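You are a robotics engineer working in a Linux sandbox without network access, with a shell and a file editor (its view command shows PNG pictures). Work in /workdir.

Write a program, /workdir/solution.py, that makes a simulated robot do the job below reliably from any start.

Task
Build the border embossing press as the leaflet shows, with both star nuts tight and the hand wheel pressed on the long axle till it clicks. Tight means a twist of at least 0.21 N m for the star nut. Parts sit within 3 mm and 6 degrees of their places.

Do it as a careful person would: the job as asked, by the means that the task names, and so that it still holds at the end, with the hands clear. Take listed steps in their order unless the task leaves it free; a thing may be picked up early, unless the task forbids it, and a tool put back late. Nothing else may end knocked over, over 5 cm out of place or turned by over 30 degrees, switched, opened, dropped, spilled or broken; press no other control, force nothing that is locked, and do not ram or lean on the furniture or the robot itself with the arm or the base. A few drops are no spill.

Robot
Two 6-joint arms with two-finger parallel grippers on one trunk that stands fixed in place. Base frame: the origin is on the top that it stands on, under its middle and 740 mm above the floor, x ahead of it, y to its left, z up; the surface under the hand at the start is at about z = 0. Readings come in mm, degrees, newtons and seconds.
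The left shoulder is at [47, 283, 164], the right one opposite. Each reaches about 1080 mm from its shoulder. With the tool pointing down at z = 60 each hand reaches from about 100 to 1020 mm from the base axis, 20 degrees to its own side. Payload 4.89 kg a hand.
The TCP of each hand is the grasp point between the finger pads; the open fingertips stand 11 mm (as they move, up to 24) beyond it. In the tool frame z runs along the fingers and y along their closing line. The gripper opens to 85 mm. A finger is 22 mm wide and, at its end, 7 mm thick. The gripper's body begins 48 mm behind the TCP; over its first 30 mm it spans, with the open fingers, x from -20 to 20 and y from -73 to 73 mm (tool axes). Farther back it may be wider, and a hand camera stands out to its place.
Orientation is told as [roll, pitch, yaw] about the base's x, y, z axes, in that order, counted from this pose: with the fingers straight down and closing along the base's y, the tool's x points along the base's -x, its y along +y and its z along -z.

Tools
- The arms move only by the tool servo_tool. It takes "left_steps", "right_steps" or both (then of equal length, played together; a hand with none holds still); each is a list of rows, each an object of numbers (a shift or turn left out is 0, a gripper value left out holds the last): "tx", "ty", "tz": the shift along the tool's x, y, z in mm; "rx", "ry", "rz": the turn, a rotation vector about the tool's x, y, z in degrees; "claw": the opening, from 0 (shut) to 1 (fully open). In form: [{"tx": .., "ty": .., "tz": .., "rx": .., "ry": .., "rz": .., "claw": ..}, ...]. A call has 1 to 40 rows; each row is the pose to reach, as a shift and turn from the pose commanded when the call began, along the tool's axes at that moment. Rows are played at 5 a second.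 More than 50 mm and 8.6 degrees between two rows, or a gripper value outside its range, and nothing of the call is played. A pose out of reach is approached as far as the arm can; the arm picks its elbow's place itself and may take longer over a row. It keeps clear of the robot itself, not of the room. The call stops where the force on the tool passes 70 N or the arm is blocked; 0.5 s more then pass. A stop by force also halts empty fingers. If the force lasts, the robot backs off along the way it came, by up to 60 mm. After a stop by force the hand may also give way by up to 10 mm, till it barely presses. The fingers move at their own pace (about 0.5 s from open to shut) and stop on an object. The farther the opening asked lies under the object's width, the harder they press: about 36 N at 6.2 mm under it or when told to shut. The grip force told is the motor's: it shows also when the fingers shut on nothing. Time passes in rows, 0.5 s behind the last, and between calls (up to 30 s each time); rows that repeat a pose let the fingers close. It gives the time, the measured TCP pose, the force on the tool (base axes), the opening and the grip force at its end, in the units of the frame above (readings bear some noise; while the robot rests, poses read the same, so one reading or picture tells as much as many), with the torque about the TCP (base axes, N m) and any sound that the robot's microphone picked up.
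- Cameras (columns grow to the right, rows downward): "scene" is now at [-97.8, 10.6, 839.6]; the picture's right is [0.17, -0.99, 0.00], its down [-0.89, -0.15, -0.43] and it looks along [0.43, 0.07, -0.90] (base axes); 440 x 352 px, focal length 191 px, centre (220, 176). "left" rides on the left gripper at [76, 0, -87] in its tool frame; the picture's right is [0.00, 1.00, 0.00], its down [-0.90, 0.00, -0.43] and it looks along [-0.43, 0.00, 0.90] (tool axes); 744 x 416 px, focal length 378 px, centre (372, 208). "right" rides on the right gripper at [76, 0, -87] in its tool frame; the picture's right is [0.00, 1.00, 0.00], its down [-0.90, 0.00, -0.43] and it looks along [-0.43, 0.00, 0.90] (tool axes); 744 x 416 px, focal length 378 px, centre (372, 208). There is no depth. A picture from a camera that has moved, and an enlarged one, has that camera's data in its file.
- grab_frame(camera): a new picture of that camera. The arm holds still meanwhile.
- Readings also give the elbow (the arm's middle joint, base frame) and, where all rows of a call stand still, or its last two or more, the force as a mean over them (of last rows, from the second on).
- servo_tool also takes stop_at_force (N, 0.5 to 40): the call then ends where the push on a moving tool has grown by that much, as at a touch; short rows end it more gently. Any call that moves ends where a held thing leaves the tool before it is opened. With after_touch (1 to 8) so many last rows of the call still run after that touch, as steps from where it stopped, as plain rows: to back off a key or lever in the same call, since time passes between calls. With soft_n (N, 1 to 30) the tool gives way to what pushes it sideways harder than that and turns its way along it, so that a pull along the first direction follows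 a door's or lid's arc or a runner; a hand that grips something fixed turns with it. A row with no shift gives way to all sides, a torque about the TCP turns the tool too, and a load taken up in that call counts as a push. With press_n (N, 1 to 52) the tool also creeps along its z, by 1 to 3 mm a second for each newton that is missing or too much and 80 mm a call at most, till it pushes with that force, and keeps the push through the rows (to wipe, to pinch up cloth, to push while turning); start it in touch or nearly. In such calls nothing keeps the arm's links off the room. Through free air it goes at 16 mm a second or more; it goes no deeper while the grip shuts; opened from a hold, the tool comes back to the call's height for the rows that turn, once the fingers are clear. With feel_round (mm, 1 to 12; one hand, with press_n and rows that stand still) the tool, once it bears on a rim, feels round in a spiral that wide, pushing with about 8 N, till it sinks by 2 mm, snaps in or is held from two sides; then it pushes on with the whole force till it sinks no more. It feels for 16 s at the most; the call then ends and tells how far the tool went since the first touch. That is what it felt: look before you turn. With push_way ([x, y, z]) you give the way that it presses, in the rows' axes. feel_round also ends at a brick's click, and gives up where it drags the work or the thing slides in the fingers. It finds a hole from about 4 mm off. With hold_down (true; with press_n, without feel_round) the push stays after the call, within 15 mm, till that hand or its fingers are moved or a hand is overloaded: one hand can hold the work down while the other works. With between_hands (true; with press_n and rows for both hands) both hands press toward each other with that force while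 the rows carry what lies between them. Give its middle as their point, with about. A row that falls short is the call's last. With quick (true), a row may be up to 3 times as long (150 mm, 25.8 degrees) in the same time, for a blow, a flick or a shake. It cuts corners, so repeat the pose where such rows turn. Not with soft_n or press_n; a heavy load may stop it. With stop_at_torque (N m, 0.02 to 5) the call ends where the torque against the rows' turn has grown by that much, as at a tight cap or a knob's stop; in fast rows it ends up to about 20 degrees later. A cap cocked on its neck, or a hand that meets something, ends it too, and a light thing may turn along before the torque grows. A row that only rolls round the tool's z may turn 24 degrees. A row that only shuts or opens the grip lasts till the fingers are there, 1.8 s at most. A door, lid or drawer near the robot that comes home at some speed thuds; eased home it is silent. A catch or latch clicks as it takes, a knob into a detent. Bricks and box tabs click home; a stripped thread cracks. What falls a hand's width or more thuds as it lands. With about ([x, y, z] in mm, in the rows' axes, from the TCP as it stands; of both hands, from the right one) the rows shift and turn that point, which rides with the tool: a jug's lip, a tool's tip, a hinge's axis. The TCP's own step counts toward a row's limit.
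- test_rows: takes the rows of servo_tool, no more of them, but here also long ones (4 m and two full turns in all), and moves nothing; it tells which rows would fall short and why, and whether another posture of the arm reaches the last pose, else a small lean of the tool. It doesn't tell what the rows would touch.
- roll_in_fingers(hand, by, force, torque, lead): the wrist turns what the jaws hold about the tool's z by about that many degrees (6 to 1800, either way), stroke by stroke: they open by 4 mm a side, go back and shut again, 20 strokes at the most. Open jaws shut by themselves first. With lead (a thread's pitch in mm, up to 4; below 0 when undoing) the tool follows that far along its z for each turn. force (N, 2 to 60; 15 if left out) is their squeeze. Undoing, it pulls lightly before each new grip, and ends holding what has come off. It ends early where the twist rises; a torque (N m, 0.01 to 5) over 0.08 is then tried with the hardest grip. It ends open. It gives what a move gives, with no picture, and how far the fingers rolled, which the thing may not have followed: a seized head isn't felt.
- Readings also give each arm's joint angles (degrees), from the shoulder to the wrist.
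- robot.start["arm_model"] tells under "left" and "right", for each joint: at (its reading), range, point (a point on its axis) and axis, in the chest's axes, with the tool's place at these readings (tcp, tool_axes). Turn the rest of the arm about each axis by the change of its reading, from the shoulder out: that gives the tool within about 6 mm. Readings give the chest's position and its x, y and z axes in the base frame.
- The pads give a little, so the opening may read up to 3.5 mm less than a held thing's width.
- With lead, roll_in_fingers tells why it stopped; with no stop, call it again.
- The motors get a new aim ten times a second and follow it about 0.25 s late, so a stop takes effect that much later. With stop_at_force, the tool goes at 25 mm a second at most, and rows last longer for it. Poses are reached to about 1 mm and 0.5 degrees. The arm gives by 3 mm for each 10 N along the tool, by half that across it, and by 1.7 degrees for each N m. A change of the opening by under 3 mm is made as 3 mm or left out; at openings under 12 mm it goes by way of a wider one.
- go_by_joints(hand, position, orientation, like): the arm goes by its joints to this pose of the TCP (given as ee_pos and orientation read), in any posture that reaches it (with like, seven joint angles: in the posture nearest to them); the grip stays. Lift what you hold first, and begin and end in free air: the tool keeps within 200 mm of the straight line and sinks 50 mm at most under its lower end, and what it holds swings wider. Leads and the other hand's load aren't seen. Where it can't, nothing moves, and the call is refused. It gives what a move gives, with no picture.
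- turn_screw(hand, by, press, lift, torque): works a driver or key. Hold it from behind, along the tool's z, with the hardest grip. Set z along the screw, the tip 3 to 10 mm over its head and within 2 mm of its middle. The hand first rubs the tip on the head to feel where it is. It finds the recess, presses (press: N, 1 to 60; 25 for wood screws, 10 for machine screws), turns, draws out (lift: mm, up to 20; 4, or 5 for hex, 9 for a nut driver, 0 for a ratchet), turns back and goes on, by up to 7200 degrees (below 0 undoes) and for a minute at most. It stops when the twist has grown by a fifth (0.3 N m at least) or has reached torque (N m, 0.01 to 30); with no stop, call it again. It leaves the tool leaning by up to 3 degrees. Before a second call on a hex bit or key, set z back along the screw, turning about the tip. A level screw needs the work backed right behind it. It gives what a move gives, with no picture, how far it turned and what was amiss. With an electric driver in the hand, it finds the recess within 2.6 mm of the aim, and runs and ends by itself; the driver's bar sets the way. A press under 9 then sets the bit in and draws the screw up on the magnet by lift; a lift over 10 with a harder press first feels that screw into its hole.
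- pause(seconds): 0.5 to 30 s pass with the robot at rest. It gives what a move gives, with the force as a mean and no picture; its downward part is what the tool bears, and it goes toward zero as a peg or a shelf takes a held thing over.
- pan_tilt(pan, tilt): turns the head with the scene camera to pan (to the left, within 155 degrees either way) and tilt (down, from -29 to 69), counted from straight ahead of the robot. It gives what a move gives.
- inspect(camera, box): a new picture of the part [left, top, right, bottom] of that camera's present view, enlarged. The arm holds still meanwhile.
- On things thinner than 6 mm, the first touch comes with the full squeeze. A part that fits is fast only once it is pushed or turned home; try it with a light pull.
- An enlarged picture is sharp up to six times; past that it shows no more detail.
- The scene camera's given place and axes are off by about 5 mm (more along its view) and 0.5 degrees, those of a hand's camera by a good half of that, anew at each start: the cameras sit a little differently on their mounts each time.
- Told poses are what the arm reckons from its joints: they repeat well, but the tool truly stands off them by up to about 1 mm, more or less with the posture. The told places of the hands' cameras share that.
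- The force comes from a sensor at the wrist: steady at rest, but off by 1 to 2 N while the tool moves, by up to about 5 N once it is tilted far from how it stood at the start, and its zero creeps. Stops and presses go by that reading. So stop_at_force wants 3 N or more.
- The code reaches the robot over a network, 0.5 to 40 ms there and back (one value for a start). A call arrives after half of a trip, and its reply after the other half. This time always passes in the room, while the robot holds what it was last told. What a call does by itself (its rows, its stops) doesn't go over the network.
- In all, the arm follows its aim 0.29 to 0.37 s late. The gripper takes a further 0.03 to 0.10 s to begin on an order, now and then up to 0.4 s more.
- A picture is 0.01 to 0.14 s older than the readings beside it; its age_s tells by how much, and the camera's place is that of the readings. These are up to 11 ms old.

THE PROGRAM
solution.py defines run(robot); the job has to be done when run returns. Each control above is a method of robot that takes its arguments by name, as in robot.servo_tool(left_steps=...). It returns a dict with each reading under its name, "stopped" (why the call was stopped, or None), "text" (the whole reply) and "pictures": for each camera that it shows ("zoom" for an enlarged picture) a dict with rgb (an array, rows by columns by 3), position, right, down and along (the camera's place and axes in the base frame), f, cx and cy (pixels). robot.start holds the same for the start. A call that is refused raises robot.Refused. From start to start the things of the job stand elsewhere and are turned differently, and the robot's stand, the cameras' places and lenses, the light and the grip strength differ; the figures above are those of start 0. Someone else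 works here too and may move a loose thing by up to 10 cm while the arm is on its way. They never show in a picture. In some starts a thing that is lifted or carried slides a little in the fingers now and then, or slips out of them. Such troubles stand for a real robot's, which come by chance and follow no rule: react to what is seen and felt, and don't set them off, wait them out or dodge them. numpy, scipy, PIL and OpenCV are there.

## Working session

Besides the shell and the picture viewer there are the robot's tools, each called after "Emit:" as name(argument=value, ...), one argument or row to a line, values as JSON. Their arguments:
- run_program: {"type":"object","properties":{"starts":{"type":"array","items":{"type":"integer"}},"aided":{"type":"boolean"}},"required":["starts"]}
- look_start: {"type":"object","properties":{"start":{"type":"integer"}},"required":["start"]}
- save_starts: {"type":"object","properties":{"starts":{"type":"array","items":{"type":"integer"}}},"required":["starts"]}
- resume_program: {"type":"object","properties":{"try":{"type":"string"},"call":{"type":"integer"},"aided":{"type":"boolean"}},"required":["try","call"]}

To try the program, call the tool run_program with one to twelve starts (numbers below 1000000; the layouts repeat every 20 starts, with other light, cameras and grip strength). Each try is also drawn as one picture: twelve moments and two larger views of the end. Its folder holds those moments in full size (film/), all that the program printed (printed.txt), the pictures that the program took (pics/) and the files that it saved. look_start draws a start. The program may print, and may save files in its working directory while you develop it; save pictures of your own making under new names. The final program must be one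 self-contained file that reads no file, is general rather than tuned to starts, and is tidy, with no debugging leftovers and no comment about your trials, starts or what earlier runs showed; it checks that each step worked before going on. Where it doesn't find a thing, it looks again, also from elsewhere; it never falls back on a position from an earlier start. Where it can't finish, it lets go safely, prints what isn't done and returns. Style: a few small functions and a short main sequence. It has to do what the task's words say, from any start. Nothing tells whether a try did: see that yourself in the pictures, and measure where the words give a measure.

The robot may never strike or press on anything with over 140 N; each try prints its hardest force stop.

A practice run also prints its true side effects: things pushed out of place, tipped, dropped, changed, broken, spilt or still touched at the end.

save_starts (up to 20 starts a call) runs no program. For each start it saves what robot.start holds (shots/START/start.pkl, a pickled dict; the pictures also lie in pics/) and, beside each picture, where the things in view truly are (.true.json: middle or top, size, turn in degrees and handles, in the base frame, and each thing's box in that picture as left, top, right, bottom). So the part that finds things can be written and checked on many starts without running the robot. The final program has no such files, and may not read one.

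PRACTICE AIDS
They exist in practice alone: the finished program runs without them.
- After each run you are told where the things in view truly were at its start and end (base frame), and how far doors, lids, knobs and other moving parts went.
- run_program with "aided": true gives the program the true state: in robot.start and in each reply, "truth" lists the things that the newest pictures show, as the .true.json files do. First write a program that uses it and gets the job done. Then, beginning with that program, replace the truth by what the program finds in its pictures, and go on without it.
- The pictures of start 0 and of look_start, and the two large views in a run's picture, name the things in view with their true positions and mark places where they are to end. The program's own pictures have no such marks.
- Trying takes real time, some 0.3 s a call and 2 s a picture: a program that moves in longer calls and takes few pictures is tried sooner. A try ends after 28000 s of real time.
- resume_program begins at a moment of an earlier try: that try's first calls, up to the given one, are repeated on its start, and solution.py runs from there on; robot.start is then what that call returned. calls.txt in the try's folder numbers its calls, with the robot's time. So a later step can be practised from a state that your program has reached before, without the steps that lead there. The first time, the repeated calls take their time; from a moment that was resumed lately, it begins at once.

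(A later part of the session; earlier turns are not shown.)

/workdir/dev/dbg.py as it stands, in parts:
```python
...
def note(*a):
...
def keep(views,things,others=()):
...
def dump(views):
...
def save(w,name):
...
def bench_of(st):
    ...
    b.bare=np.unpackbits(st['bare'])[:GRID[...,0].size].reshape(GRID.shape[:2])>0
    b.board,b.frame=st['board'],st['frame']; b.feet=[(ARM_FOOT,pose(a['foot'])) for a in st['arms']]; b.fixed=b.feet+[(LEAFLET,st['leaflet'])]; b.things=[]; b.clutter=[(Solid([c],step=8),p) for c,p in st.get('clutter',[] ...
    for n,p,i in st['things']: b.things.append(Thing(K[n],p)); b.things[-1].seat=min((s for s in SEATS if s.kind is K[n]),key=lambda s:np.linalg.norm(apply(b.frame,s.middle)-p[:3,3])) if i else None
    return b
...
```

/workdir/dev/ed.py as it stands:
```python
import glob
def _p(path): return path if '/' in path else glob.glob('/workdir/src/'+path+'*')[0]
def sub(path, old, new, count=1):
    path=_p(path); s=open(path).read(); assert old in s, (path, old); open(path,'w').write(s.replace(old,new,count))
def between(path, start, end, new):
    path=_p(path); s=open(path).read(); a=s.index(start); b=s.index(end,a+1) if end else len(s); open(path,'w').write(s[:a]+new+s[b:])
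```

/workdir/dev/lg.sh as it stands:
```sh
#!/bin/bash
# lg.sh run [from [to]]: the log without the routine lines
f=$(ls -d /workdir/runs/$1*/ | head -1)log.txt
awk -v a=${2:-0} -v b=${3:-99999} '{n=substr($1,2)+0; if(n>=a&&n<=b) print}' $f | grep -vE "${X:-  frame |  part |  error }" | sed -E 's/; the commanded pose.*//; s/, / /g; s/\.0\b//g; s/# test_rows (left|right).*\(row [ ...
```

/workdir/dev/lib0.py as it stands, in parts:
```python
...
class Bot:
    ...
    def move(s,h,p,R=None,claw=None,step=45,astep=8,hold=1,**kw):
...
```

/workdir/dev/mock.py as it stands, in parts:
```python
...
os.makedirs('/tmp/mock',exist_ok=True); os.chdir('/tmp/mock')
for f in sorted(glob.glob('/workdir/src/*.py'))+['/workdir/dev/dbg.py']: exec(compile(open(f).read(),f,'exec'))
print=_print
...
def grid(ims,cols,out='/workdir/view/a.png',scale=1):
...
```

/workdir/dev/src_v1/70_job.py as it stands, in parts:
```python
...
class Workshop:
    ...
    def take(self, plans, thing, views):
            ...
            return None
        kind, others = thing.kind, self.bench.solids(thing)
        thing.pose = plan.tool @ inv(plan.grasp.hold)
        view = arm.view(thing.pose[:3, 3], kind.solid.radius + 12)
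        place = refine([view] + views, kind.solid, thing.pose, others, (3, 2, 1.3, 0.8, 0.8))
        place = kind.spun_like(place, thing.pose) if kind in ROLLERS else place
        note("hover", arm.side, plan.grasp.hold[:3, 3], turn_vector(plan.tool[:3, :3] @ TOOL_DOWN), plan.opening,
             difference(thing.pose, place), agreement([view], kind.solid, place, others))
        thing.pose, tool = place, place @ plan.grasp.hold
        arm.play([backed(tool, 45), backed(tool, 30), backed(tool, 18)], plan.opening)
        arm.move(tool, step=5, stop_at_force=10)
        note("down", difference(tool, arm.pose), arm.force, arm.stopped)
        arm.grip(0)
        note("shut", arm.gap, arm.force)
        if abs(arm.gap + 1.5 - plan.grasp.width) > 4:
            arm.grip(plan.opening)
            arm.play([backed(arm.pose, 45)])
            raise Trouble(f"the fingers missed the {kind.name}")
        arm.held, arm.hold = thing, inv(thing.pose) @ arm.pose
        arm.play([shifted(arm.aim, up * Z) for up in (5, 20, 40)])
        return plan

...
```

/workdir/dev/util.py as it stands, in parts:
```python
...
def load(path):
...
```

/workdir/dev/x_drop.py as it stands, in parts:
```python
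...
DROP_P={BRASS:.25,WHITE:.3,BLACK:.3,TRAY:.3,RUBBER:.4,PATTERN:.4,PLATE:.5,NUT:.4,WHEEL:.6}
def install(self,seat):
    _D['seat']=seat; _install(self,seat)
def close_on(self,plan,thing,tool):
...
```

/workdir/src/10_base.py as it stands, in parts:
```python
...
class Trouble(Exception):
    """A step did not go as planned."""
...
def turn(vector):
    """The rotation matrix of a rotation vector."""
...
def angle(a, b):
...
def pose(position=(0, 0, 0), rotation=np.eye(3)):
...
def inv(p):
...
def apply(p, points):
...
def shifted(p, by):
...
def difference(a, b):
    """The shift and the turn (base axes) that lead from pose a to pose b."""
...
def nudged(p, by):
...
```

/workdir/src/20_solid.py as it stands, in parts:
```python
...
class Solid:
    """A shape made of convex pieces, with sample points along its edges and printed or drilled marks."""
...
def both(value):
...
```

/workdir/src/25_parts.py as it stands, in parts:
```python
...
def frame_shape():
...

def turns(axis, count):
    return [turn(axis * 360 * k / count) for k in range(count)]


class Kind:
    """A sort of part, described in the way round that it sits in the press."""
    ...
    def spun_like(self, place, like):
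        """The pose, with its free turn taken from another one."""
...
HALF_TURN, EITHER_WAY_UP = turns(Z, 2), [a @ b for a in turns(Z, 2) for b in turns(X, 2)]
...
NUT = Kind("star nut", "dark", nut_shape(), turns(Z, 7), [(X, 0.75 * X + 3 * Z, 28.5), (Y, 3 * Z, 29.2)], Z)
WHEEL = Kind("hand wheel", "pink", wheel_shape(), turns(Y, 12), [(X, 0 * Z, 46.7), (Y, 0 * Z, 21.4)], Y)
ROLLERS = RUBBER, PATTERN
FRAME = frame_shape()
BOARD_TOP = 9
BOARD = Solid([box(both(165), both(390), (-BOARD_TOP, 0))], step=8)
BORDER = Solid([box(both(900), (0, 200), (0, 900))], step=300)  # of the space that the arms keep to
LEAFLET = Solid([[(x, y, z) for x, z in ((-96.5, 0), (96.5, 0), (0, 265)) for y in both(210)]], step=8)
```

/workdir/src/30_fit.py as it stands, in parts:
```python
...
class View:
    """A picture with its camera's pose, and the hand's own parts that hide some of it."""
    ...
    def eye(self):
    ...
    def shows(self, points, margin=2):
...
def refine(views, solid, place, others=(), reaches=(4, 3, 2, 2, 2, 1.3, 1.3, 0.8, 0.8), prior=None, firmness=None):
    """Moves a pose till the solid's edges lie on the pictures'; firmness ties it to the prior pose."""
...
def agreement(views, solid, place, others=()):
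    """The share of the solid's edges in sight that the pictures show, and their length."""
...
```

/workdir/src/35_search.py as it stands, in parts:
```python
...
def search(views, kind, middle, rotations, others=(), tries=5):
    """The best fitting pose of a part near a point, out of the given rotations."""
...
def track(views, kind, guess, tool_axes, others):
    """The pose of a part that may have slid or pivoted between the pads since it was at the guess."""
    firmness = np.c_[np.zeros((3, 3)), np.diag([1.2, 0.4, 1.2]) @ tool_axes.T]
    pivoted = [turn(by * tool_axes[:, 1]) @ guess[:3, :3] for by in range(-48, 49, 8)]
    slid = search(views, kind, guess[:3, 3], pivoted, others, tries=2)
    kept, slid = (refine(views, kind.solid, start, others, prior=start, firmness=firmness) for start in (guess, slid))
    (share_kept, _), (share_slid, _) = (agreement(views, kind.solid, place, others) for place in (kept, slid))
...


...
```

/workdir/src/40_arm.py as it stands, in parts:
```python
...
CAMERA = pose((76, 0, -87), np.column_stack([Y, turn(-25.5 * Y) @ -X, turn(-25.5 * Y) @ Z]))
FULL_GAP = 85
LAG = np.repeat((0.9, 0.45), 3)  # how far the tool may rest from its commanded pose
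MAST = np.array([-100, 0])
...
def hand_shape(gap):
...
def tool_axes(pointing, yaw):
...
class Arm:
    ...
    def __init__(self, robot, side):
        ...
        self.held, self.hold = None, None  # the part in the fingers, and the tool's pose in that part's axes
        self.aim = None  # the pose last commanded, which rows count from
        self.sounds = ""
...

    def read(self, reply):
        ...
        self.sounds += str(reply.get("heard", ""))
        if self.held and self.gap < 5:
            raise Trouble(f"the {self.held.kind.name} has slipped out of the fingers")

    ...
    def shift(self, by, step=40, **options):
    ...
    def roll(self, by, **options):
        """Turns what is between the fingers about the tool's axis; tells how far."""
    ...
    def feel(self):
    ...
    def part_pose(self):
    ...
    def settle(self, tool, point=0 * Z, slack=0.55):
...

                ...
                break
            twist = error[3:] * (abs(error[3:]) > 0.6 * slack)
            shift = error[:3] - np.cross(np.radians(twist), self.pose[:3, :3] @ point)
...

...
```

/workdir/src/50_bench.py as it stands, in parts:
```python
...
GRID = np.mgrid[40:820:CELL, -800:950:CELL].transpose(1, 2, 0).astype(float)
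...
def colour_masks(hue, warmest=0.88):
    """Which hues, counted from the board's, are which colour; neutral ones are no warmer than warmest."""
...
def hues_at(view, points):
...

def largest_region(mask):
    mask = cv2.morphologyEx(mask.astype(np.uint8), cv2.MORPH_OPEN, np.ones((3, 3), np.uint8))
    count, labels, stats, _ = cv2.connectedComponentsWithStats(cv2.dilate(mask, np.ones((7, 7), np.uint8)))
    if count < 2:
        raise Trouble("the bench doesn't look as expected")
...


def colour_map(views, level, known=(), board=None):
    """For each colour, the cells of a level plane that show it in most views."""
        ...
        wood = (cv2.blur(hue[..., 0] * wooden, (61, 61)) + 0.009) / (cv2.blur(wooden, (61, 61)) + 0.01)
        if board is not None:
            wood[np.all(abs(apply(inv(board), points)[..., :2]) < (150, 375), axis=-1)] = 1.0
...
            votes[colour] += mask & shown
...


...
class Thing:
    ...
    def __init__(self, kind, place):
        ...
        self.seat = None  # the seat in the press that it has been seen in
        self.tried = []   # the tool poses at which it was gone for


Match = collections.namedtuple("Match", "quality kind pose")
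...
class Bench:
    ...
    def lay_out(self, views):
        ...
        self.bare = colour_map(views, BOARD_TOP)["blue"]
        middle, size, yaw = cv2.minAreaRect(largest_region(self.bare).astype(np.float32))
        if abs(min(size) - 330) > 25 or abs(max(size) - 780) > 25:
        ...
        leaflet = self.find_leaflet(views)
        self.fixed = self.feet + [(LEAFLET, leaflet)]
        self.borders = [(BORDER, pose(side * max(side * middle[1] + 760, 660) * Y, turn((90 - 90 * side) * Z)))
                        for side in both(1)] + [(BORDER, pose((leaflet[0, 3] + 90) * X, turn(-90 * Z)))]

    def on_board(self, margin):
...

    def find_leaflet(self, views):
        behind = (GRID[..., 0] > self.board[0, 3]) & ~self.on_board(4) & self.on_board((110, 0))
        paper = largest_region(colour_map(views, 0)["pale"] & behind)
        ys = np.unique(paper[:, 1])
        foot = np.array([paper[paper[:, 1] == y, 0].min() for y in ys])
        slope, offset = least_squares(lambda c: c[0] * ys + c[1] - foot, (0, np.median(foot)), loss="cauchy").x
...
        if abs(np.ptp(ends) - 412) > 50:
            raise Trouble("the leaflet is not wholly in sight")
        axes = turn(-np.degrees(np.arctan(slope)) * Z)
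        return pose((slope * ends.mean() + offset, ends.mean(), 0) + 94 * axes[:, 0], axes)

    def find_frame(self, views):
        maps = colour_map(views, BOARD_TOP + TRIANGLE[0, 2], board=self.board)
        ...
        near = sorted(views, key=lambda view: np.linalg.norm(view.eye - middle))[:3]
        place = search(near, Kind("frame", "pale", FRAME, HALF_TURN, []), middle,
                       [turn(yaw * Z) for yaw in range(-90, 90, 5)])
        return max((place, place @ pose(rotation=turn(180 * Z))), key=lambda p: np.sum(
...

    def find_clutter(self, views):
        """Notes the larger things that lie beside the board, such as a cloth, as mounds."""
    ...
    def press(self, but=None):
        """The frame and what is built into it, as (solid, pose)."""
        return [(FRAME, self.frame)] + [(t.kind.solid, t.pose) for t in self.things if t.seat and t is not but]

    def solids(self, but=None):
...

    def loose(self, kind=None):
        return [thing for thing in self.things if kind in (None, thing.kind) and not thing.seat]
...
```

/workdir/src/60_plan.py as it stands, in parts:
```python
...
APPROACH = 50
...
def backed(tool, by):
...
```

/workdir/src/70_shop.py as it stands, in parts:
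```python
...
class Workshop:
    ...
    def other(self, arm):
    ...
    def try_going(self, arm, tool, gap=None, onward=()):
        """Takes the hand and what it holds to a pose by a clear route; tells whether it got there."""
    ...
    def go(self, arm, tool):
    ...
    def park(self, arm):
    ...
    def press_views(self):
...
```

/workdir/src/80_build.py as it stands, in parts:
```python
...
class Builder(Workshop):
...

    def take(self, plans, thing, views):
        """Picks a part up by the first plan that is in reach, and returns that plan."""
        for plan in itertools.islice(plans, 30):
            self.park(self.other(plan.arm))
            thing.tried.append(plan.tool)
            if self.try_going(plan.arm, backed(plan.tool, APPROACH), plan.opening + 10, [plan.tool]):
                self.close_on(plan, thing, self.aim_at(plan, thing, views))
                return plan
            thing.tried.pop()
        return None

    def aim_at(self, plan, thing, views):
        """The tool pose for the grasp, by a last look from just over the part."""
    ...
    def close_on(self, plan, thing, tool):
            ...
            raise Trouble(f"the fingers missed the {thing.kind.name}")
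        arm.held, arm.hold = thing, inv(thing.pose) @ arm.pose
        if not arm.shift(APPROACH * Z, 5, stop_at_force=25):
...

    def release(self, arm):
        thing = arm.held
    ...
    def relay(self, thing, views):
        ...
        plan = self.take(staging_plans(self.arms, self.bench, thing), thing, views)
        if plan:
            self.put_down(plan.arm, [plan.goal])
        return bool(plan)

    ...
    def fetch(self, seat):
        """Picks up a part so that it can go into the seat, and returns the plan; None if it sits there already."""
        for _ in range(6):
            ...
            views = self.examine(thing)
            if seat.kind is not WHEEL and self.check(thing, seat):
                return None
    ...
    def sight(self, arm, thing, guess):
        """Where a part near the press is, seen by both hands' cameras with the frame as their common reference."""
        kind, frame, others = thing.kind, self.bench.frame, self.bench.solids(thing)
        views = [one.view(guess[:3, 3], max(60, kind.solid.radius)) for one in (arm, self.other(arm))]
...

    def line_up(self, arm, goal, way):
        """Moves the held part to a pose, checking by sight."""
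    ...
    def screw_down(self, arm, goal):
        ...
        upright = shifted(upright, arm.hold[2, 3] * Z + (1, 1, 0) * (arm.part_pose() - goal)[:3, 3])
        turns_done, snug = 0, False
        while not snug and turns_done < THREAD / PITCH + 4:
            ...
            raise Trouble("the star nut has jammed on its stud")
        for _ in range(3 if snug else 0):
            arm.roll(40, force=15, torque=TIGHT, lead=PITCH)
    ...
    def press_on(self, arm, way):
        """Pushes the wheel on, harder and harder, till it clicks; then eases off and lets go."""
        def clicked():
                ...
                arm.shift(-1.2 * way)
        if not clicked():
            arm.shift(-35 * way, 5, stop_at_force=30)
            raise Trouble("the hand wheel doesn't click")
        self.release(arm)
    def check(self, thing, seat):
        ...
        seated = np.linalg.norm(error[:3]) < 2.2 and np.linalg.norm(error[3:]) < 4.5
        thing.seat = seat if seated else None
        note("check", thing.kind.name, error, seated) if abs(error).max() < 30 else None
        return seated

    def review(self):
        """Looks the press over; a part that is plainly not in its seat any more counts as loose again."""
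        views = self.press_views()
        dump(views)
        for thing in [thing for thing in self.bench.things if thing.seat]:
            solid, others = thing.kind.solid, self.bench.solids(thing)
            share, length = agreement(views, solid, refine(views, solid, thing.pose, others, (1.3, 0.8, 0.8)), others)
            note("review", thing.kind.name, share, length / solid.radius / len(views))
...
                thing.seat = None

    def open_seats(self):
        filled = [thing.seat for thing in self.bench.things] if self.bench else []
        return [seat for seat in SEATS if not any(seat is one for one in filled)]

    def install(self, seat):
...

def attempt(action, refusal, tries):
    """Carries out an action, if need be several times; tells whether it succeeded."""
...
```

Emit:
save_starts(
  starts=[1040,1041,1042,1043,1044,1045,1046,1047,1048,1049,1050,1051,1052,1053,1054,1055,1056,1057,1058,61],
)

```text
shots/1040: start.pkl, pics/000_scene.true.json, pics/000_right.true.json, pics/000_left.true.json
shots/1041: start.pkl, pics/000_scene.true.json, pics/000_right.true.json, pics/000_left.true.json
shots/1042: start.pkl, pics/000_scene.true.json, pics/000_right.true.json, pics/000_left.true.json
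shots/1043: start.pkl, pics/000_scene.true.json, pics/000_right.true.json, pics/000_left.true.json
shots/1044: start.pkl, pics/000_scene.true.json, pics/000_right.true.json, pics/000_left.true.json
shots/1045: start.pkl, pics/000_scene.true.json, pics/000_right.true.json, pics/000_left.true.json
shots/1046: start.pkl, pics/000_scene.true.json, pics/000_right.true.json, pics/000_left.true.json
shots/1047: start.pkl, pics/000_scene.true.json, pics/000_right.true.json, pics/000_left.true.json
shots/1048: start.pkl, pics/000_scene.true.json, pics/000_right.true.json, pics/000_left.true.json
shots/1049: start.pkl, pics/000_scene.true.json, pics/000_right.true.json, pics/000_left.true.json
shots/1050: start.pkl, pics/000_scene.true.json, pics/000_right.true.json, pics/000_left.true.json
shots/1051: start.pkl, pics/000_scene.true.json, pics/000_right.true.json, pics/000_left.true.json
shots/1052: start.pkl, pics/000_scene.true.json, pics/000_right.true.json, pics/000_left.true.json
shots/1053: start.pkl, pics/000_scene.true.json, pics/000_right.true.json, pics/000_left.true.json
shots/1054: start.pkl, pics/000_scene.true.json, pics/000_right.true.json, pics/000_left.true.json
shots/1055: start.pkl, pics/000_scene.true.json, pics/000_right.true.json, pics/000_left.true.json
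shots/1056: start.pkl, pics/000_scene.true.json, pics/000_right.true.json, pics/000_left.true.json
shots/1057: start.pkl, pics/000_scene.true.json, pics/000_right.true.json, pics/000_left.true.json
shots/1058: start.pkl, pics/000_scene.true.json, pics/000_right.true.json, pics/000_left.true.json
shots/61: start.pkl, pics/000_scene.true.json, pics/000_right.true.json, pics/000_left.true.json
```

```bash
cd /workdir && cat > dev/t_light.py <<'E'
exec(open('/workdir/dev/mock.py').read())
np.set_printoptions(precision=2)
rows=[]
for d in sorted(glob.glob('/workdir/shots/*'),key=lambda d:int(d.split('/')[-1])):
    s=int(d.split('/')[-1]); st=pickle.load(open(d+'/start.pkl','rb'))
    T=json.load(open(d+'/pics/000_scene.true.json')); T=T if isinstance(T,list) else T['things']
    for c in ('left','right'):
        t=json.load(open(d+f'/pics/000_{c}.true.json')); T+=t if isinstance(t,list) else t['things']
    fr=[t for t in T if t['name']=='press frame']; lf=[t for t in T if 'leaflet' in t['name']]
    if not fr: continue
    F=pose((*fr[0]['centre'][:2],9)); v=View(st['pictures']['scene'],np.eye(4),[],np.zeros(3))
    B=apply(F,np.mgrid[-170:130:8,-370:371:8,0:1].reshape(3,-1).T); h=hues_at(v,B[v.shows(B)]); h=h[h[:,0]<np.percentile(h[:,0],3)+.4]; v.blue=np.median(h,0)
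    bl=np.percentile(h[:,0]-v.blue[0],(5,90))
    f=hues_at(v,apply(F,FRAME.inside)); 
    L=pose((*lf[0]['centre'][:2],0)); P=apply(L,[(-96.5*(1-z/265),y,z) for z in range(15,250,10) for y in range(-190,190,10)]); l=hues_at(v,P[v.shows(P)])
    rows.append((np.percentile(f[:,0],75),s,v.blue,bl,np.percentile(f[:,0],(50,75,90)),np.percentile(l[:,0],(50,75)),np.percentile(l[:,2],(50,75))))
rows.sort(key=lambda r:-r[0]-r[5][1])
print(len(rows))
for r in rows[:12]+rows[-3:]: print(*r[1:])
grid([cv2.imread(f'/workdir/shots/{r[1]}/pics/000_scene.png')[:352,:440] if 0 else pickle.load(open(f'/workdir/shots/{r[1]}/start.pkl','rb'))['pictures']['scene']['rgb'][40:300,40:400,::-1] for r in rows[:8]],4)
E
OMP_NUM_THREADS=1 python3 dev/t_light.py
```

```text
68
61 [-0.43  0.02  4.04] [-0.08  0.14] [0.76 0.8  0.82] [0.67 0.73] [0.7  0.81]
1048 [-0.52  0.03  4.31] [-0.03  0.16] [0.73 0.74 0.75] [0.71 0.76] [0.63 0.74]
1044 [-0.51  0.03  4.27] [-0.08  0.15] [0.75 0.78 0.8 ] [0.66 0.7 ] [0.66 0.73]
1011 [-0.47  0.01  4.25] [-0.07  0.12] [0.71 0.73 0.75] [0.7  0.74] [0.57 0.76]
1055 [-0.52 -0.    4.14] [-0.04  0.16] [0.73 0.74 0.75] [0.68 0.72] [0.61 0.73]
1034 [-0.53  0.02  4.22] [-0.05  0.14] [0.73 0.77 0.78] [0.65 0.69] [0.64 0.74]
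19 [-0.51  0.03  4.22] [-0.03  0.16] [0.73 0.74 0.75] [0.67 0.72] [0.63 0.71]
1020 [-0.45  0.02  4.21] [-0.09  0.17] [0.71 0.74 0.76] [0.69 0.72] [0.53 0.68]
1054 [-0.5   0.04  4.21] [-0.05  0.17] [0.73 0.74 0.76] [0.66 0.71] [0.63 0.73]
1035 [-0.59 -0.02  4.12] [-0.03  0.14] [0.73 0.74 0.74] [0.67 0.71] [0.62 0.74]
1051 [-0.51  0.04  4.22] [-0.05  0.14] [0.72 0.74 0.75] [0.67 0.71] [0.63 0.72]
1042 [-0.55  0.01  4.2 ] [-0.05  0.13] [0.73 0.75 0.77] [0.66 0.69] [0.62 0.74]
1007 [-0.52  0.02  4.07] [-0.06  0.17] [0.69 0.7  0.71] [0.63 0.67] [0.49 0.6 ]
1027 [-0.58 -0.01  4.41] [-0.05  0.23] [0.69 0.69 0.7 ] [0.62 0.65] [0.5  0.58]
1047 [-0.52  0.02  4.33] [-0.05  0.21] [0.68 0.69 0.69] [0.63 0.66] [0.57 0.66]
```

View /workdir/view/a.png

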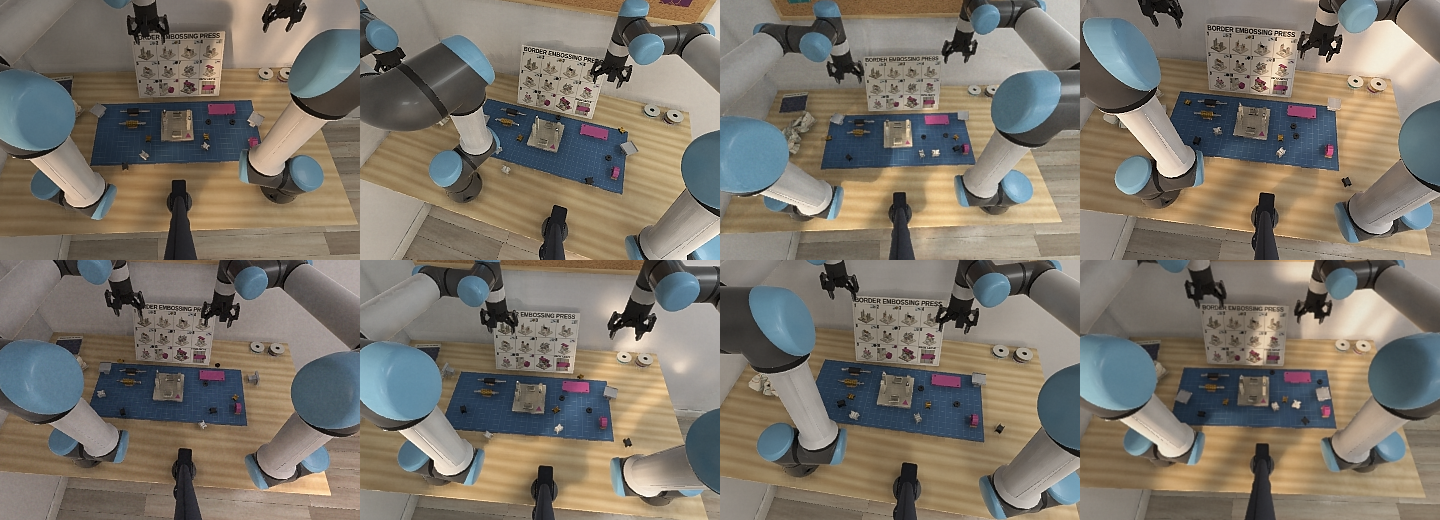

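```bash
cd /workdir && X="zzz" W=230 dev/lg.sh 032_start66 735 780 | tail -42; echo; X="  frame " W=200 dev/lg.sh 032_start79 765 800 | head -14
```

```text
[742]   frame [-0.7 -0.6 0.6 -0.1 -0 0.1] [0.95 360.72]
[742]   frame [0.3 -0.2 0.4 -0.2 0.1 0] [0.9 163.44]
[742]   part [1 1.1 0.1 -0.5 -2.7 -0.1] [[0.87 142.46] [0.78 192.14]]
[743]   error [-0.9 11.2 0.1 0.5 0 0.1] [-0 0.2 -0 0 -0.1 0]
[746]   frame [-0.8 -0.7 0.3 -0.1 -0 0] [0.92 304.07]
[746]   frame [0.3 -0.1 0.4 -0.2 0.1 0] [0.87 168.09]
[746]   part [-0 0.1 0.3 0.3 0.1 0.1] [[0.89 142.54] [0.77 177.1]]
[746]   error [-0.1 0.2 -0.4 -0.3 -0 -0.1] [-0.1 0.2 -0.4 -0.3 -0 -0.1]
[747] in [0 0 0] [0 0.3 -0.2 0.3 -2.3 -0] [2.1 -1.4 -3]
[748] press [2 -6.7 -2.8] 
[749] press [1.9 -13.1 -2.4] 
[750]   # servo_tool heard: snap
[750] press [2.3 -17.7 -2.2] snap
[757]   frame [-0.9 -0.6 0.1 -0 -0 0.1] [0.93 354.78]
[757]   frame [0.3 -0 0.4 -0.2 0.1 0.1] [0.89 180.2]
[757]   part [0.6 -0.5 -0.6 -0 -0.2 0.1] [[0.91 180.42] [0.83 140.02]]
[757] check hand wheel [0.6 -0.5 -0.6 -0 -0 0.1] True
[757] SAVED 14 real 1428 cpu 252
[770] review brass block 0.72 1.3
[770] review feed tray 0.62 5.15
[770] review white block 0.64 1.13
[770] review white block 0.63 1.06
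[770] review black block 0 0
[770] review rubber roller 0.55 0.51
[770] review brass block 0.77 0.72
[770] review hand wheel 0.5 4.02
[770] review star nut 0.58 7.6
[770] review pattern roller 0.59 0.08
[770] review black block 0.72 0.65
[770] review feed tray 0.55 5.16
[770] review top plate 0.62 4.82
[770] review star nut 0.51 7.56
[776] examined hand wheel 2 0.87 [-0.3 0.2 -0.1]
[779] hover right 46.7 [0 -7.6 5.1] [21 -25 89] 62.7 [-0.3 0 0.6 0.1 0.2 0.1] [0.9 193.91]

[766]   part [0.4 -0.5 -0.1 -0.3 0 -0.1] [[0.25 141.21] [0.3 137.86]]
[769]   error [-1.6 0.8 -2.5 0.4 -0 0.1] [-0.8 0.3 -2.4 0.1 0.1 0.1]
[772]   part [0.3 -0.6 0.3 -0.2 -0 -0] [[0.22 142.87] [0.29 133.22]]
[775]   error [-1.1 0.9 -2.7 0.2 -0 0.1] [-0.1 0.4 -2.4 0 0.3 -0]
[778]   part [0.5 -0.8 0.2 0 0 0] [[0.25 140.36] [0.27 130.47]]
[780]   # servo_tool stopped in row 2 (right hand): the force on the tool passed its limit at 75 N (the readings are from after the stop)
[781] PRINT Hitch: the hand wheel has slipped out of the fingers.
[782]   # servo_tool stopped in row 5 (right hand): the held thing left the tool
[796] review brass block 0.7 1.02
[796] review black block 0.66 0.73
[796] review star nut 0.75 7.6
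[796] review black block 0 0
[796] review top plate 0.74 5.07
[796] review star nut 0.76 7.53
```

```bash
cd /workdir && X="  frame " W=200 dev/lg.sh 032_start79 735 766 | head -24; ls runs/032_start79/k7*; python3 -c "
import cv2,numpy as np,glob
fs=sorted(glob.glob('runs/032_start79/k7[5-7]*'))[:3]; print(fs)
cv2.imwrite('view/a.png',np.vstack([cv2.imread(f) for f in fs]))"
```

```text
[735]   part [-0.1 -0.2 -0.1 0.7 -0.4 12.8] [[0.78 124.63] [0.87 124.9]]
[735] check star nut [-0.1 -0.2 -0.1 0.7 -0.3 -0] True
[735] SAVED 13 real 1399 cpu 243
[743] examined hand wheel 2 0.88 [0.5 -0.1 -0.4]
[746] hover right 46.7 [0 -7.1 12.3] [25 -20 85] 62.7 [0.5 -0.2 0.1 -1 -0.4 -0.7] [0.9 194.67]
[748] down [-0.1 0.1 -0.4 0.1 0.1 -0] [-2.3 -2.4 0.7] None
[750] shut 46.7 [-2 -1.8 0.4]
[758]   part [-0.8 -0.4 -0.5 0.3 0.2 -0] [[0.85 175.51] [0.84 168.98]]
[760] DROP hand wheel [0.3 -98.2 45.3]
[763]   error [1.1 11.9 0.6 -0.4 -0 -0.1] [-0.9 0.6 -2.7 0.1 0.1 0.1]
[766]   part [0.4 -0.5 -0.1 -0.3 0 -0.1] [[0.25 141.21] [0.3 137.86]]
runs/032_start79/k711.jpg
runs/032_start79/k715.jpg
runs/032_start79/k735.jpg
runs/032_start79/k743.jpg
runs/032_start79/k746.jpg
runs/032_start79/k758.jpg
runs/032_start79/k766.jpg
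runs/032_start79/k772.jpg
runs/032_start79/k778.jpg
['runs/032_start79/k758.jpg', 'runs/032_start79/k766.jpg', 'runs/032_start79/k772.jpg']
```

View /workdir/view/a.png

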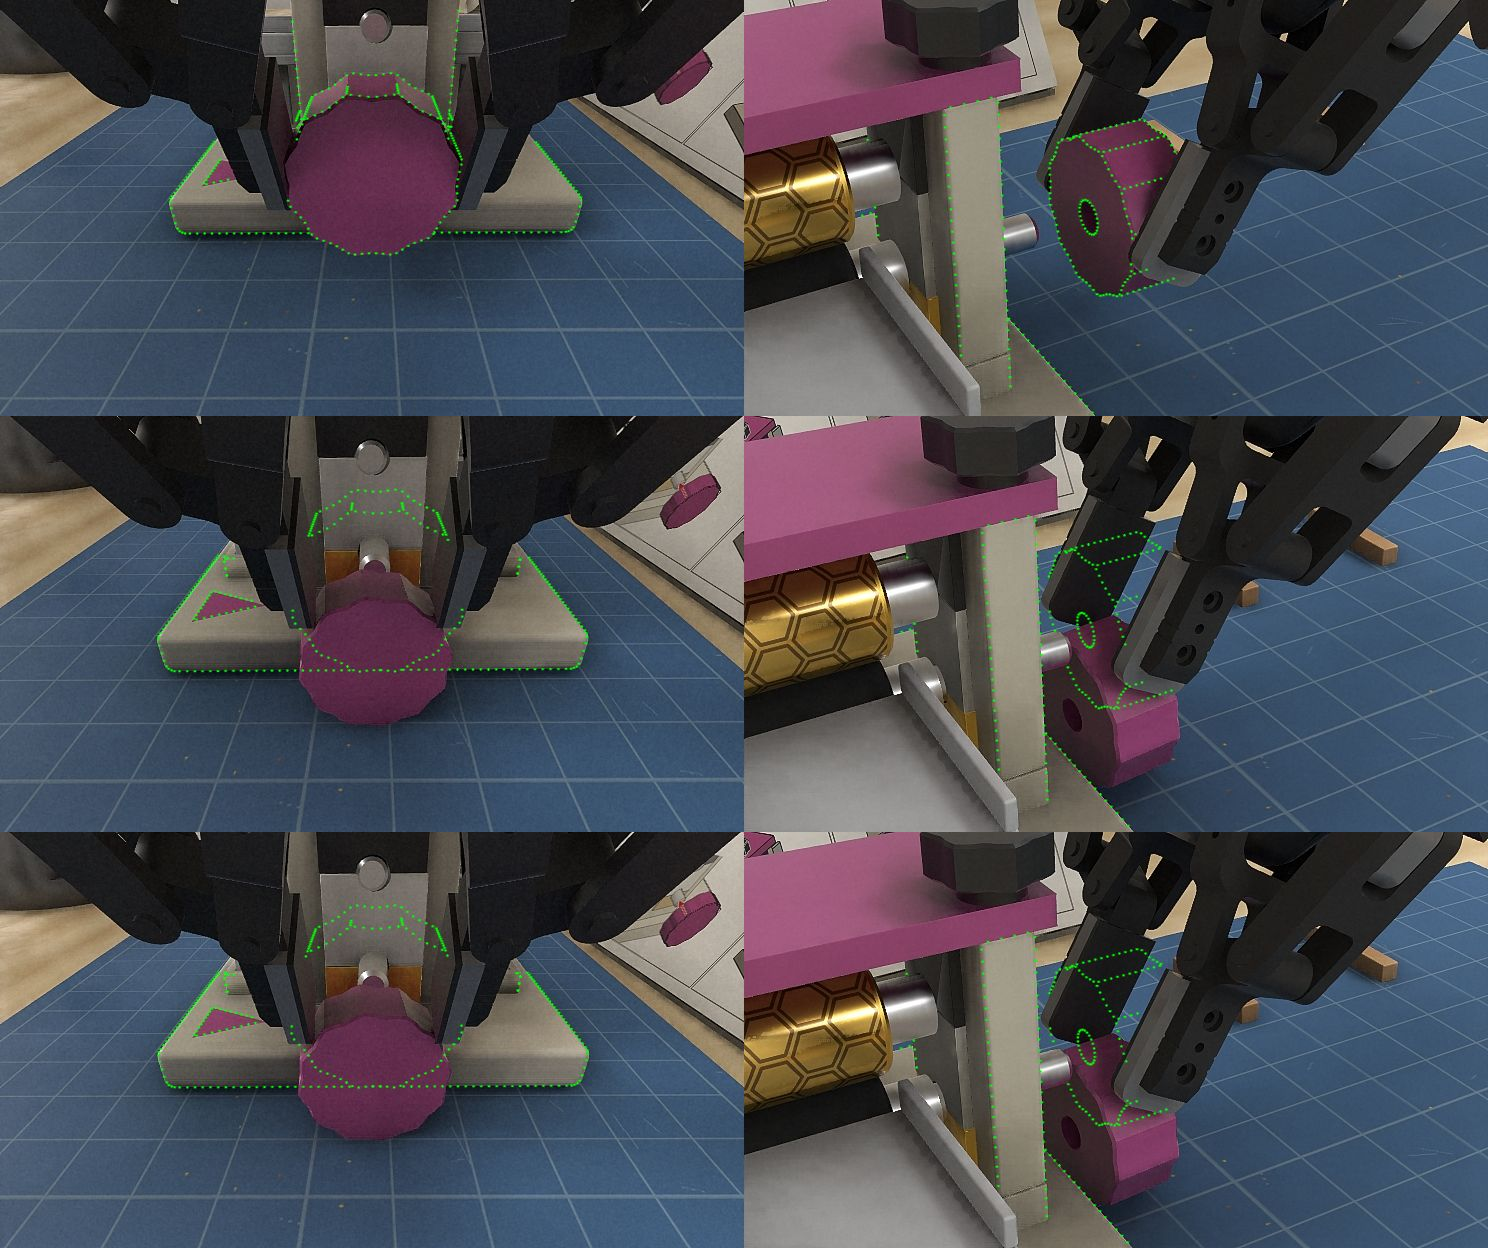

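```bash
cd /workdir && python3 - <<'E'
import re,glob,ast,numpy as np
v=[]
for f in glob.glob('runs/02[459]_*/log.txt')+glob.glob('runs/03*/log.txt'):
    for l in open(f):
        m=re.match(r'\[(\d+)\]   part (\[.*?\]) (\[\[.*\]\])',l)
        if m:
            a=np.array(ast.literal_eval(m.group(3))); v.append((a[:,0]@a[:,1]/max(1,a[:,1].sum()),f[5:-8],m.group(1),m.group(2),a.round(2).tolist()))
v.sort(); print(len(v))
for x in v[:16]: print(round(x[0],2),*x[1:])
E
```

```text
1202
0.25 032_start79 772 [0.3, -0.6, 0.3, -0.2, -0.0, -0.0] [[0.22, 142.87], [0.29, 133.22]]
0.26 032_start79 778 [0.5, -0.8, 0.2, 0.0, 0.0, 0.0] [[0.25, 140.36], [0.27, 130.47]]
0.27 032_start79 766 [0.4, -0.5, -0.1, -0.3, 0.0, -0.1] [[0.25, 141.21], [0.3, 137.86]]
0.37 025_start37 592 [0.2, 0.3, -0.8, 0.0, -0.0, -0.0] [[0.4, 123.32], [0.35, 126.64]]
0.39 025_start31 588 [-0.1, 0.4, -0.5, 0.1, 0.0, -0.0] [[0.35, 126.38], [0.43, 131.44]]
0.39 024_start26 556 [0.5, -0.3, -0.7, -0.1, -0.1, 0.0] [[0.35, 126.37], [0.44, 120.44]]
0.39 025_start37 633 [0.3, -0.4, 0.0, 0.1, -0.1, 0.0] [[0.36, 123.31], [0.43, 120.45]]
0.41 025_start45 629 [-0.1, -0.7, -0.7, -0.1, 0.0, 0.1] [[0.36, 126.37], [0.46, 124.66]]
0.42 025_start38 645 [0.4, -0.2, -0.5, 0.0, -0.1, 0.0] [[0.4, 126.35], [0.44, 124.63]]
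0.42 025_start28 559 [0.2, 0.6, -0.1, 0.2, -0.2, -0.0] [[0.42, 126.37], [0.42, 126.37]]
0.42 025_start32 552 [-0.2, -0.4, -0.5, -0.2, 0.1, 0.0] [[0.35, 124.71], [0.49, 124.73]]
0.42 025_start45 587 [0.2, 0.5, -0.7, 0.3, 0.2, -0.0] [[0.36, 126.4], [0.49, 124.9]]
0.42 025_start33 594 [0.5, 0.5, -0.6, 0.0, -0.0, -0.0] [[0.41, 126.4], [0.44, 124.67]]
0.43 025_start30 611 [-0.1, -0.5, -0.6, -0.5, 0.4, 0.0] [[0.41, 126.4], [0.44, 130.08]]
0.43 025_start32 512 [0.5, 0.4, -0.7, 0.1, -0.2, -0.0] [[0.43, 126.37], [0.43, 129.76]]
0.43 024_start23 565 [-0.1, -0.6, -0.9, -0.1, 0.1, 0.0] [[0.34, 126.37], [0.53, 124.7]]
```

```bash
cd /workdir && python3 - <<'E'
import re,glob,ast,numpy as np
v=[]
for f in glob.glob('runs/02[459]_*/log.txt')+glob.glob('runs/03*/log.txt'):
    L=open(f).readlines()
    for l,n in zip(L,L[1:]):
        m=re.match(r'\[(\d+)\]   part (\[.*?\]) (\[\[.*\]\])',l)
        if m and 'check' not in n:
            a=np.array(ast.literal_eval(m.group(3))); v.append((a[:,0]@a[:,1]/max(1,a[:,1].sum()),f[5:-8],m.group(1),m.group(2),a.round(2).tolist()))
v.sort(); print(len(v))
for x in v[:12]: print(round(x[0],2),*x[1:])
E
```

```text
828
0.25 032_start79 772 [0.3, -0.6, 0.3, -0.2, -0.0, -0.0] [[0.22, 142.87], [0.29, 133.22]]
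0.26 032_start79 778 [0.5, -0.8, 0.2, 0.0, 0.0, 0.0] [[0.25, 140.36], [0.27, 130.47]]
0.27 032_start79 766 [0.4, -0.5, -0.1, -0.3, 0.0, -0.1] [[0.25, 141.21], [0.3, 137.86]]
0.51 029_start43 610 [2.3, -3.4, -14.4, -10.7, 4.7, 4.2] [[0.52, 75.95], [0.51, 97.39]]
0.6 024_start23 204 [0.1, -0.6, -0.2, 0.0, 0.0, 0.1] [[0.64, 272.29], [0.56, 230.79]]
0.62 024_start35 209 [-0.1, -0.1, -0.6, -0.2, -0.0, 0.1] [[0.63, 253.14], [0.61, 222.4]]
0.63 024_start35 333 [-0.1, 0.3, -0.2, -0.1, -0.0, 0.1] [[0.62, 256.52], [0.64, 222.99]]
0.63 025_start32 178 [-0.0, -0.4, -0.7, -0.3, -0.0, 0.1] [[0.61, 270.22], [0.66, 220.59]]
0.64 025_start37 303 [-0.0, -0.3, -0.1, 0.0, 0.0, -0.0] [[0.61, 270.64], [0.67, 221.02]]
0.64 024_start23 307 [-0.2, -0.1, -0.6, 0.1, -0.0, -0.2] [[0.67, 273.33], [0.6, 224.7]]
0.64 032_start66 167 [0.1, -0.0, -0.4, -0.2, -0.0, -0.1] [[0.66, 260.16], [0.62, 224.24]]
0.64 025_start30 294 [-0.2, -0.2, -0.6, 0.2, -0.0, -0.1] [[0.67, 263.02], [0.61, 221.64]]
```

```bash
cd /workdir && cat > /tmp/e.py <<'E'
exec(open('/workdir/dev/ed.py').read())
# colours and leaflet
sub('50','''        if board is not None:
            wood[np.all(abs(apply(inv(board), points)[..., :2]) < (150, 375), axis=-1)] = 1.0
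        for colour, mask in colour_masks(hue, wood - 0.17).items():''','''        bare = board is not None and np.all(abs(apply(inv(board), points)[..., :2]) < (150, 375), axis=-1)
        for colour, mask in colour_masks(hue, np.where(bare, 0.93, wood - 0.17)).items():''')
between('50','def largest_region(','    if count < 2','''def largest_region(mask, gaps):
    """The cells of the largest region in a map; its pieces may be so many cells apart along x and y."""
    mask = cv2.morphologyEx(mask.astype(np.uint8), cv2.MORPH_OPEN, np.ones((3, 3), np.uint8))
    count, labels, stats, _ = cv2.connectedComponentsWithStats(cv2.dilate(mask, np.ones(gaps, np.uint8)))
''')
sub('50','largest_region(self.bare)','largest_region(self.bare, (7, 7))')
between('50','    def find_leaflet(','    def find_frame(','''    def find_leaflet(self, views):
        """The standing leaflet as (solid, pose); taken to be longer where its ends aren't plain to see."""
        behind = (GRID[..., 0] > self.board[0, 3]) & ~self.on_board(4) & self.on_board((110, 0))
        paper = largest_region(colour_map(views, 0)["pale"] & behind, (5, 31))
        ys = np.unique(paper[:, 1])
        foot = np.array([paper[paper[:, 1] == y, 0].min() for y in ys])
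        slope, offset = least_squares(lambda c: c[0] * ys + c[1] - foot, (0, np.median(foot)), loss="cauchy").x
        ends = np.percentile(ys[abs(slope * ys + offset - foot) < 16], (1, 99))
        axes = turn(-np.degrees(np.arctan(slope)) * Z)
        return (leaflet_shape(420 + abs(np.ptp(ends) - 410)),
                pose((slope * ends.mean() + offset, ends.mean(), 0) + 94 * axes[:, 0], axes))

''')
sub('50','self.feet + [(LEAFLET, leaflet)]','self.feet + [leaflet]')
sub('50','(leaflet[0, 3] + 90)','(leaflet[1][0, 3] + 90)')
between('25','LEAFLET = ',None,'''

''')
sub('25','def turns(axis','''def leaflet_shape(length):
    return Solid([[(x, y, z) for x, z in ((-96.5, 0), (96.5, 0), (0, 265)) for y in both(length / 2)]], step=8)


def turns(axis''')
sub('/workdir/dev/dbg.py','(LEAFLET,st','(leaflet_shape(424),st')
sub('50','''search(near, Kind("frame", "pale", FRAME, HALF_TURN, []), middle,
                       [turn(yaw * Z) for yaw in range(-90, 90, 5)])''','''search(near, FRAME_KIND, middle, [turn(yaw * Z) for yaw in range(-90, 90, 5)])''')
sub('25','FRAME = frame_shape()\n','FRAME = frame_shape()\nFRAME_KIND = Kind("frame", "pale", FRAME, HALF_TURN, [])\n')
# frame tracking
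sub('50','''    def find_clutter(self, views):''','''    def follow_frame(self, views):
        """Takes note if the frame, with what is in it, has been pushed about."""
        middle, others = self.frame[:3, 3], self.solids()[1:]
        seen = search(views, FRAME_KIND, middle, [turn(yaw * Z) @ self.frame[:3, :3] for yaw in range(-21, 22, 3)], others)
        moved = nudged(self.frame, difference(self.frame, seen) * (1, 1, 0, 0, 0, 1))
        note("frame", difference(self.frame, seen), agreement(views, FRAME, moved, others), agreement(views, FRAME, self.frame, others))
        if agreement(views, FRAME, moved, others)[0] > max(0.4, agreement(views, FRAME, self.frame, others)[0] + 0.05):
            for thing in self.built_in():
                thing.pose = moved @ inv(self.frame) @ thing.pose
            self.frame = moved

    def align(self, view, others):
        """Takes the small error out of a view's pose, with the frame as the reference."""
        seen = refine([view], FRAME, self.frame, others, (3, 2, 2, 1.3, 0.8, 0.8), self.frame, np.diag([1] * 3 + [3] * 3))
        note("  frame", difference(self.frame, seen), agreement([view], FRAME, seen, others))
        view.shift = self.frame @ inv(seen)

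    def find_clutter(self, views):''')
sub('50','for t in self.things if t.seat and t is not but]','for t in self.built_in() if t is not but]')
sub('50','''    def loose(self, kind=None):''','''    def built_in(self):
        return [thing for thing in self.things if thing.seat]

    def loose(self, kind=None):''')
sub('50','''        self.tried = []   # the tool poses at which it was gone for''','''        self.tried = []   # the tool poses at which it was gone for
        self.fast = False  # whether it has been screwed tight or has clicked on''')
sub('35','''    pivoted = [turn(by * tool_axes[:, 1]) @ guess[:3, :3] for by in range(-48, 49, 8)]
''','''    pivoted = [turn(by * tool_axes[:, 1]) @ guess[:3, :3] for by in range(-48, 49, 8)]
    pivoted += [guess[:3, :3] @ turn(by * Z) for by in range(-24, 25, 8) if kind is NUT]
''')
# arm
sub('40','''        self.aim = None  # the pose''','''        self.width = 0  # the gap at which it is held
        self.aim = None  # the pose''')
sub('40','''        if self.held and self.gap < 5:
            raise Trouble(f"the {self.held.kind.name} has slipped out of the fingers")''','''        if self.held and self.gap < max(EMPTY, self.width - 6):
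            self.width = self.gap
            raise Trouble(f"the {self.held.kind.name} has slipped")''')
sub('40','FULL_GAP = 85\n','FULL_GAP, EMPTY = 85, 5\n')
sub('40','''            twist = error[3:] *''','''            if np.linalg.norm(self.force) > 20:
                return False
            twist = error[3:] *''')
between('80','    def take(self','    def aim_at(','''    def take(self, plans, thing, views):
        """Grips a part by the first plan that is in reach, and returns that plan."""
        for plan in itertools.islice(plans, 30):
            self.park(self.other(plan.arm))
            thing.tried.append(plan.tool)
            if self.try_going(plan.arm, backed(plan.tool, APPROACH), plan.opening + 10, [plan.tool]):
                self.close_on(plan, thing, self.aim_at(plan, thing, views))
                return plan
            thing.tried.pop()
        return None

''')
between('80','        arm.held, arm.hold = thing, inv','    def release(','''        arm.held, arm.hold, arm.width = thing, inv(thing.pose) @ arm.pose, arm.gap

    def lift(self, arm):
        name, start = arm.held.kind.name, arm.aim
        if not arm.shift(APPROACH * Z, 5, stop_at_force=25):
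            arm.move(start, step=5, stop_at_force=40)
            self.release(arm)
            raise Trouble(f"the {name} doesn't come free")

''')
sub('80','''        if plan:
            self.put_down(plan.arm''','''        if plan:
            self.lift(plan.arm)
            self.put_down(plan.arm''')
sub('80','"""Picks up a part so that it can go into the seat, and returns the plan; None if it sits there already."""','"""Grips a part so that it can go into the seat, and returns the plan; None if it sits there already."""')
sub('80','if seat.kind is not WHEEL and self.check(thing, seat):','if (thing.fast or not seat.short) and self.check(thing, seat):')
between('80','        kind, frame, others = thing.kind','    def line_up(','''        kind, others = thing.kind, self.bench.solids(thing)
        views = [one.view(guess[:3, 3], max(60, kind.solid.radius)) for one in (arm, self.other(arm))]
        views[1].hand.append((hand_shape(round(arm.gap)), arm.pose))
        for view in views:
            self.bench.align(view, others[1:] + [(kind.solid, guess)])
        place = track(views, kind, guess, arm.pose[:3, :3], others)
        note("  part", difference(guess, place), [agreement([v], kind.solid, place, others) for v in views])
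        keep(views, [(FRAME, self.bench.frame), (kind.solid, place)], others)
        return Match(agreement(views, kind.solid, place, others)[0], kind, place)

    def measure(self, arm):
        """Finds out how the part sits in the fingers."""
        arm.feel()
        match = self.sight(arm, arm.held, arm.part_pose())
        if match.quality < 0.4:
            raise Trouble(f"the {match.kind.name} isn't seen between the fingers as it should be")
        arm.hold = inv(match.pose) @ arm.pose

''')
between('80','        turns_done, snug = 0, False','        for _ in range(3 if snug','''        turns_left, snug = min(THREAD, (arm.part_pose() - goal)[2, 3] + 0.8) / PITCH, False
        while not snug and turns_left > -4:
            turns_left -= max(0.5, arm.roll(720, force=15, torque=SNUG, lead=PITCH) / 360)
            snug = "torque" in (arm.stopped or "")
            note("rolled", turns_left, difference(upright, arm.pose), arm.stopped)
            arm.move(shifted(upright, max(0, PITCH * turns_left) * Z), stop_at_force=15)
        if snug and turns_left > 2:
            arm.roll(-360 * (THREAD / PITCH - turns_left + 1), force=30, lead=-PITCH)
            self.lift(arm)
            raise Trouble("the star nut has jammed on its stud")
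''')
sub('80','''"""Pushes the wheel on, harder and harder, till it clicks; then eases off and lets go."""''','''"""Pushes the wheel on, harder and harder, till it clicks, or else tries it with a light pull; then lets go."""''')
sub('80','''        if not clicked():
            arm.shift(-35 * way, 5, stop_at_force=30)
            raise''','''        if not clicked() and arm.shift(-35 * way, 3, stop_at_force=10):
            raise''')
sub('80','''        thing.seat = seat if seated else None
''','''        if seated:
            thing.seat, thing.tried = seat, []
''')
between('80','    def review(self):','    def open_seats','''    def review(self):
        """Looks the press over; a part that is plainly not in its seat any more counts as loose again."""
        bench, views = self.bench, self.press_views()
        dump(views)
        bench.follow_frame(views)
        for view in views:
            bench.align(view, bench.solids()[1:])
        for thing in bench.built_in():
            solid, others = thing.kind.solid, bench.solids(thing)
            share, length = agreement(views, solid, refine(views, solid, thing.pose, others, (1.3, 0.8, 0.8)), others)
            note("review", thing.kind.name, share, length / solid.radius / len(views)) if length > 2 * solid.radius * len(views) else None
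            if length > 3 * solid.radius * len(views) and share < 0.5:
                thing.seat = None

''')
between('80','    def install(self','def attempt','''    def is_started(self, thing, seat):
        """Whether a nut is on its stud already, or the wheel on its axle."""
        place, way = inv(self.seat_pose(seat)) @ thing.pose, seat.way
        return (seat.short and np.linalg.norm(np.cross(place[:3, 3], way)) < 3
                and -2 < -place[:3, 3] @ way < seat.short + 2 and angle(place[:3, :3] @ way, way) < 10)

    def install(self, seat):
        plan = self.fetch(seat)
        if plan is None:
            return
        arm, thing = plan.arm, plan.arm.held
        arm.sounds = ""
        if self.is_started(thing, seat):
            self.watch(arm, thing.pose)
        else:
            self.lift(arm)
            self.insert(arm, plan.goal, seat)
        if seat.kind is NUT:
            self.screw_down(arm, plan.goal)
        elif seat.kind is WHEEL:
            self.press_on(arm, self.bench.frame[:3, :3] @ seat.way)
        else:
            self.release(arm)
        thing.fast = bool(seat.short)
        thing.pose = self.sight(arm, thing, seat.kind.spun_like(plan.goal, thing.pose)).pose
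        if not self.check(thing, seat):
            self.examine(thing)
            if not self.check(thing, seat):
                thing.fast = False
                raise Trouble(f"the {seat.kind.name} doesn't sit right")

    def free_hands(self):
        """Puts away what the hands hold; returns where a part has fallen out of them, if one has."""
        for arm in self.arms:
            if arm.held and arm.gap >= EMPTY:
                self.put_down(arm)
            elif arm.held:
                self.bench.things.remove(arm.held)
                near, arm.held = arm.part_pose()[:3, 3], None
                arm.shift(max(0, 200 - arm.pose[2, 3]) * Z, 5, stop_at_force=15)
                return near
        return None

    def next_step(self):
        """Builds the next part in. After a step that went wrong, it first sets things in order."""
        if self.upset:
            fallen = self.free_hands()
            if self.work_at_press or fallen is not None and self.bench.near_press(fallen):
                self.review()
            if fallen is not None:
                self.find_missing(fallen)
        self.upset, self.work_at_press = True, False
        self.install(self.open_seats()[0])
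        self.upset = False
        save(self, len(SEATS) - len(self.open_seats()))  # dev
        if not self.open_seats():
            self.review()


''')
E
python3 /tmp/e.py
```

```text
(no output)
```

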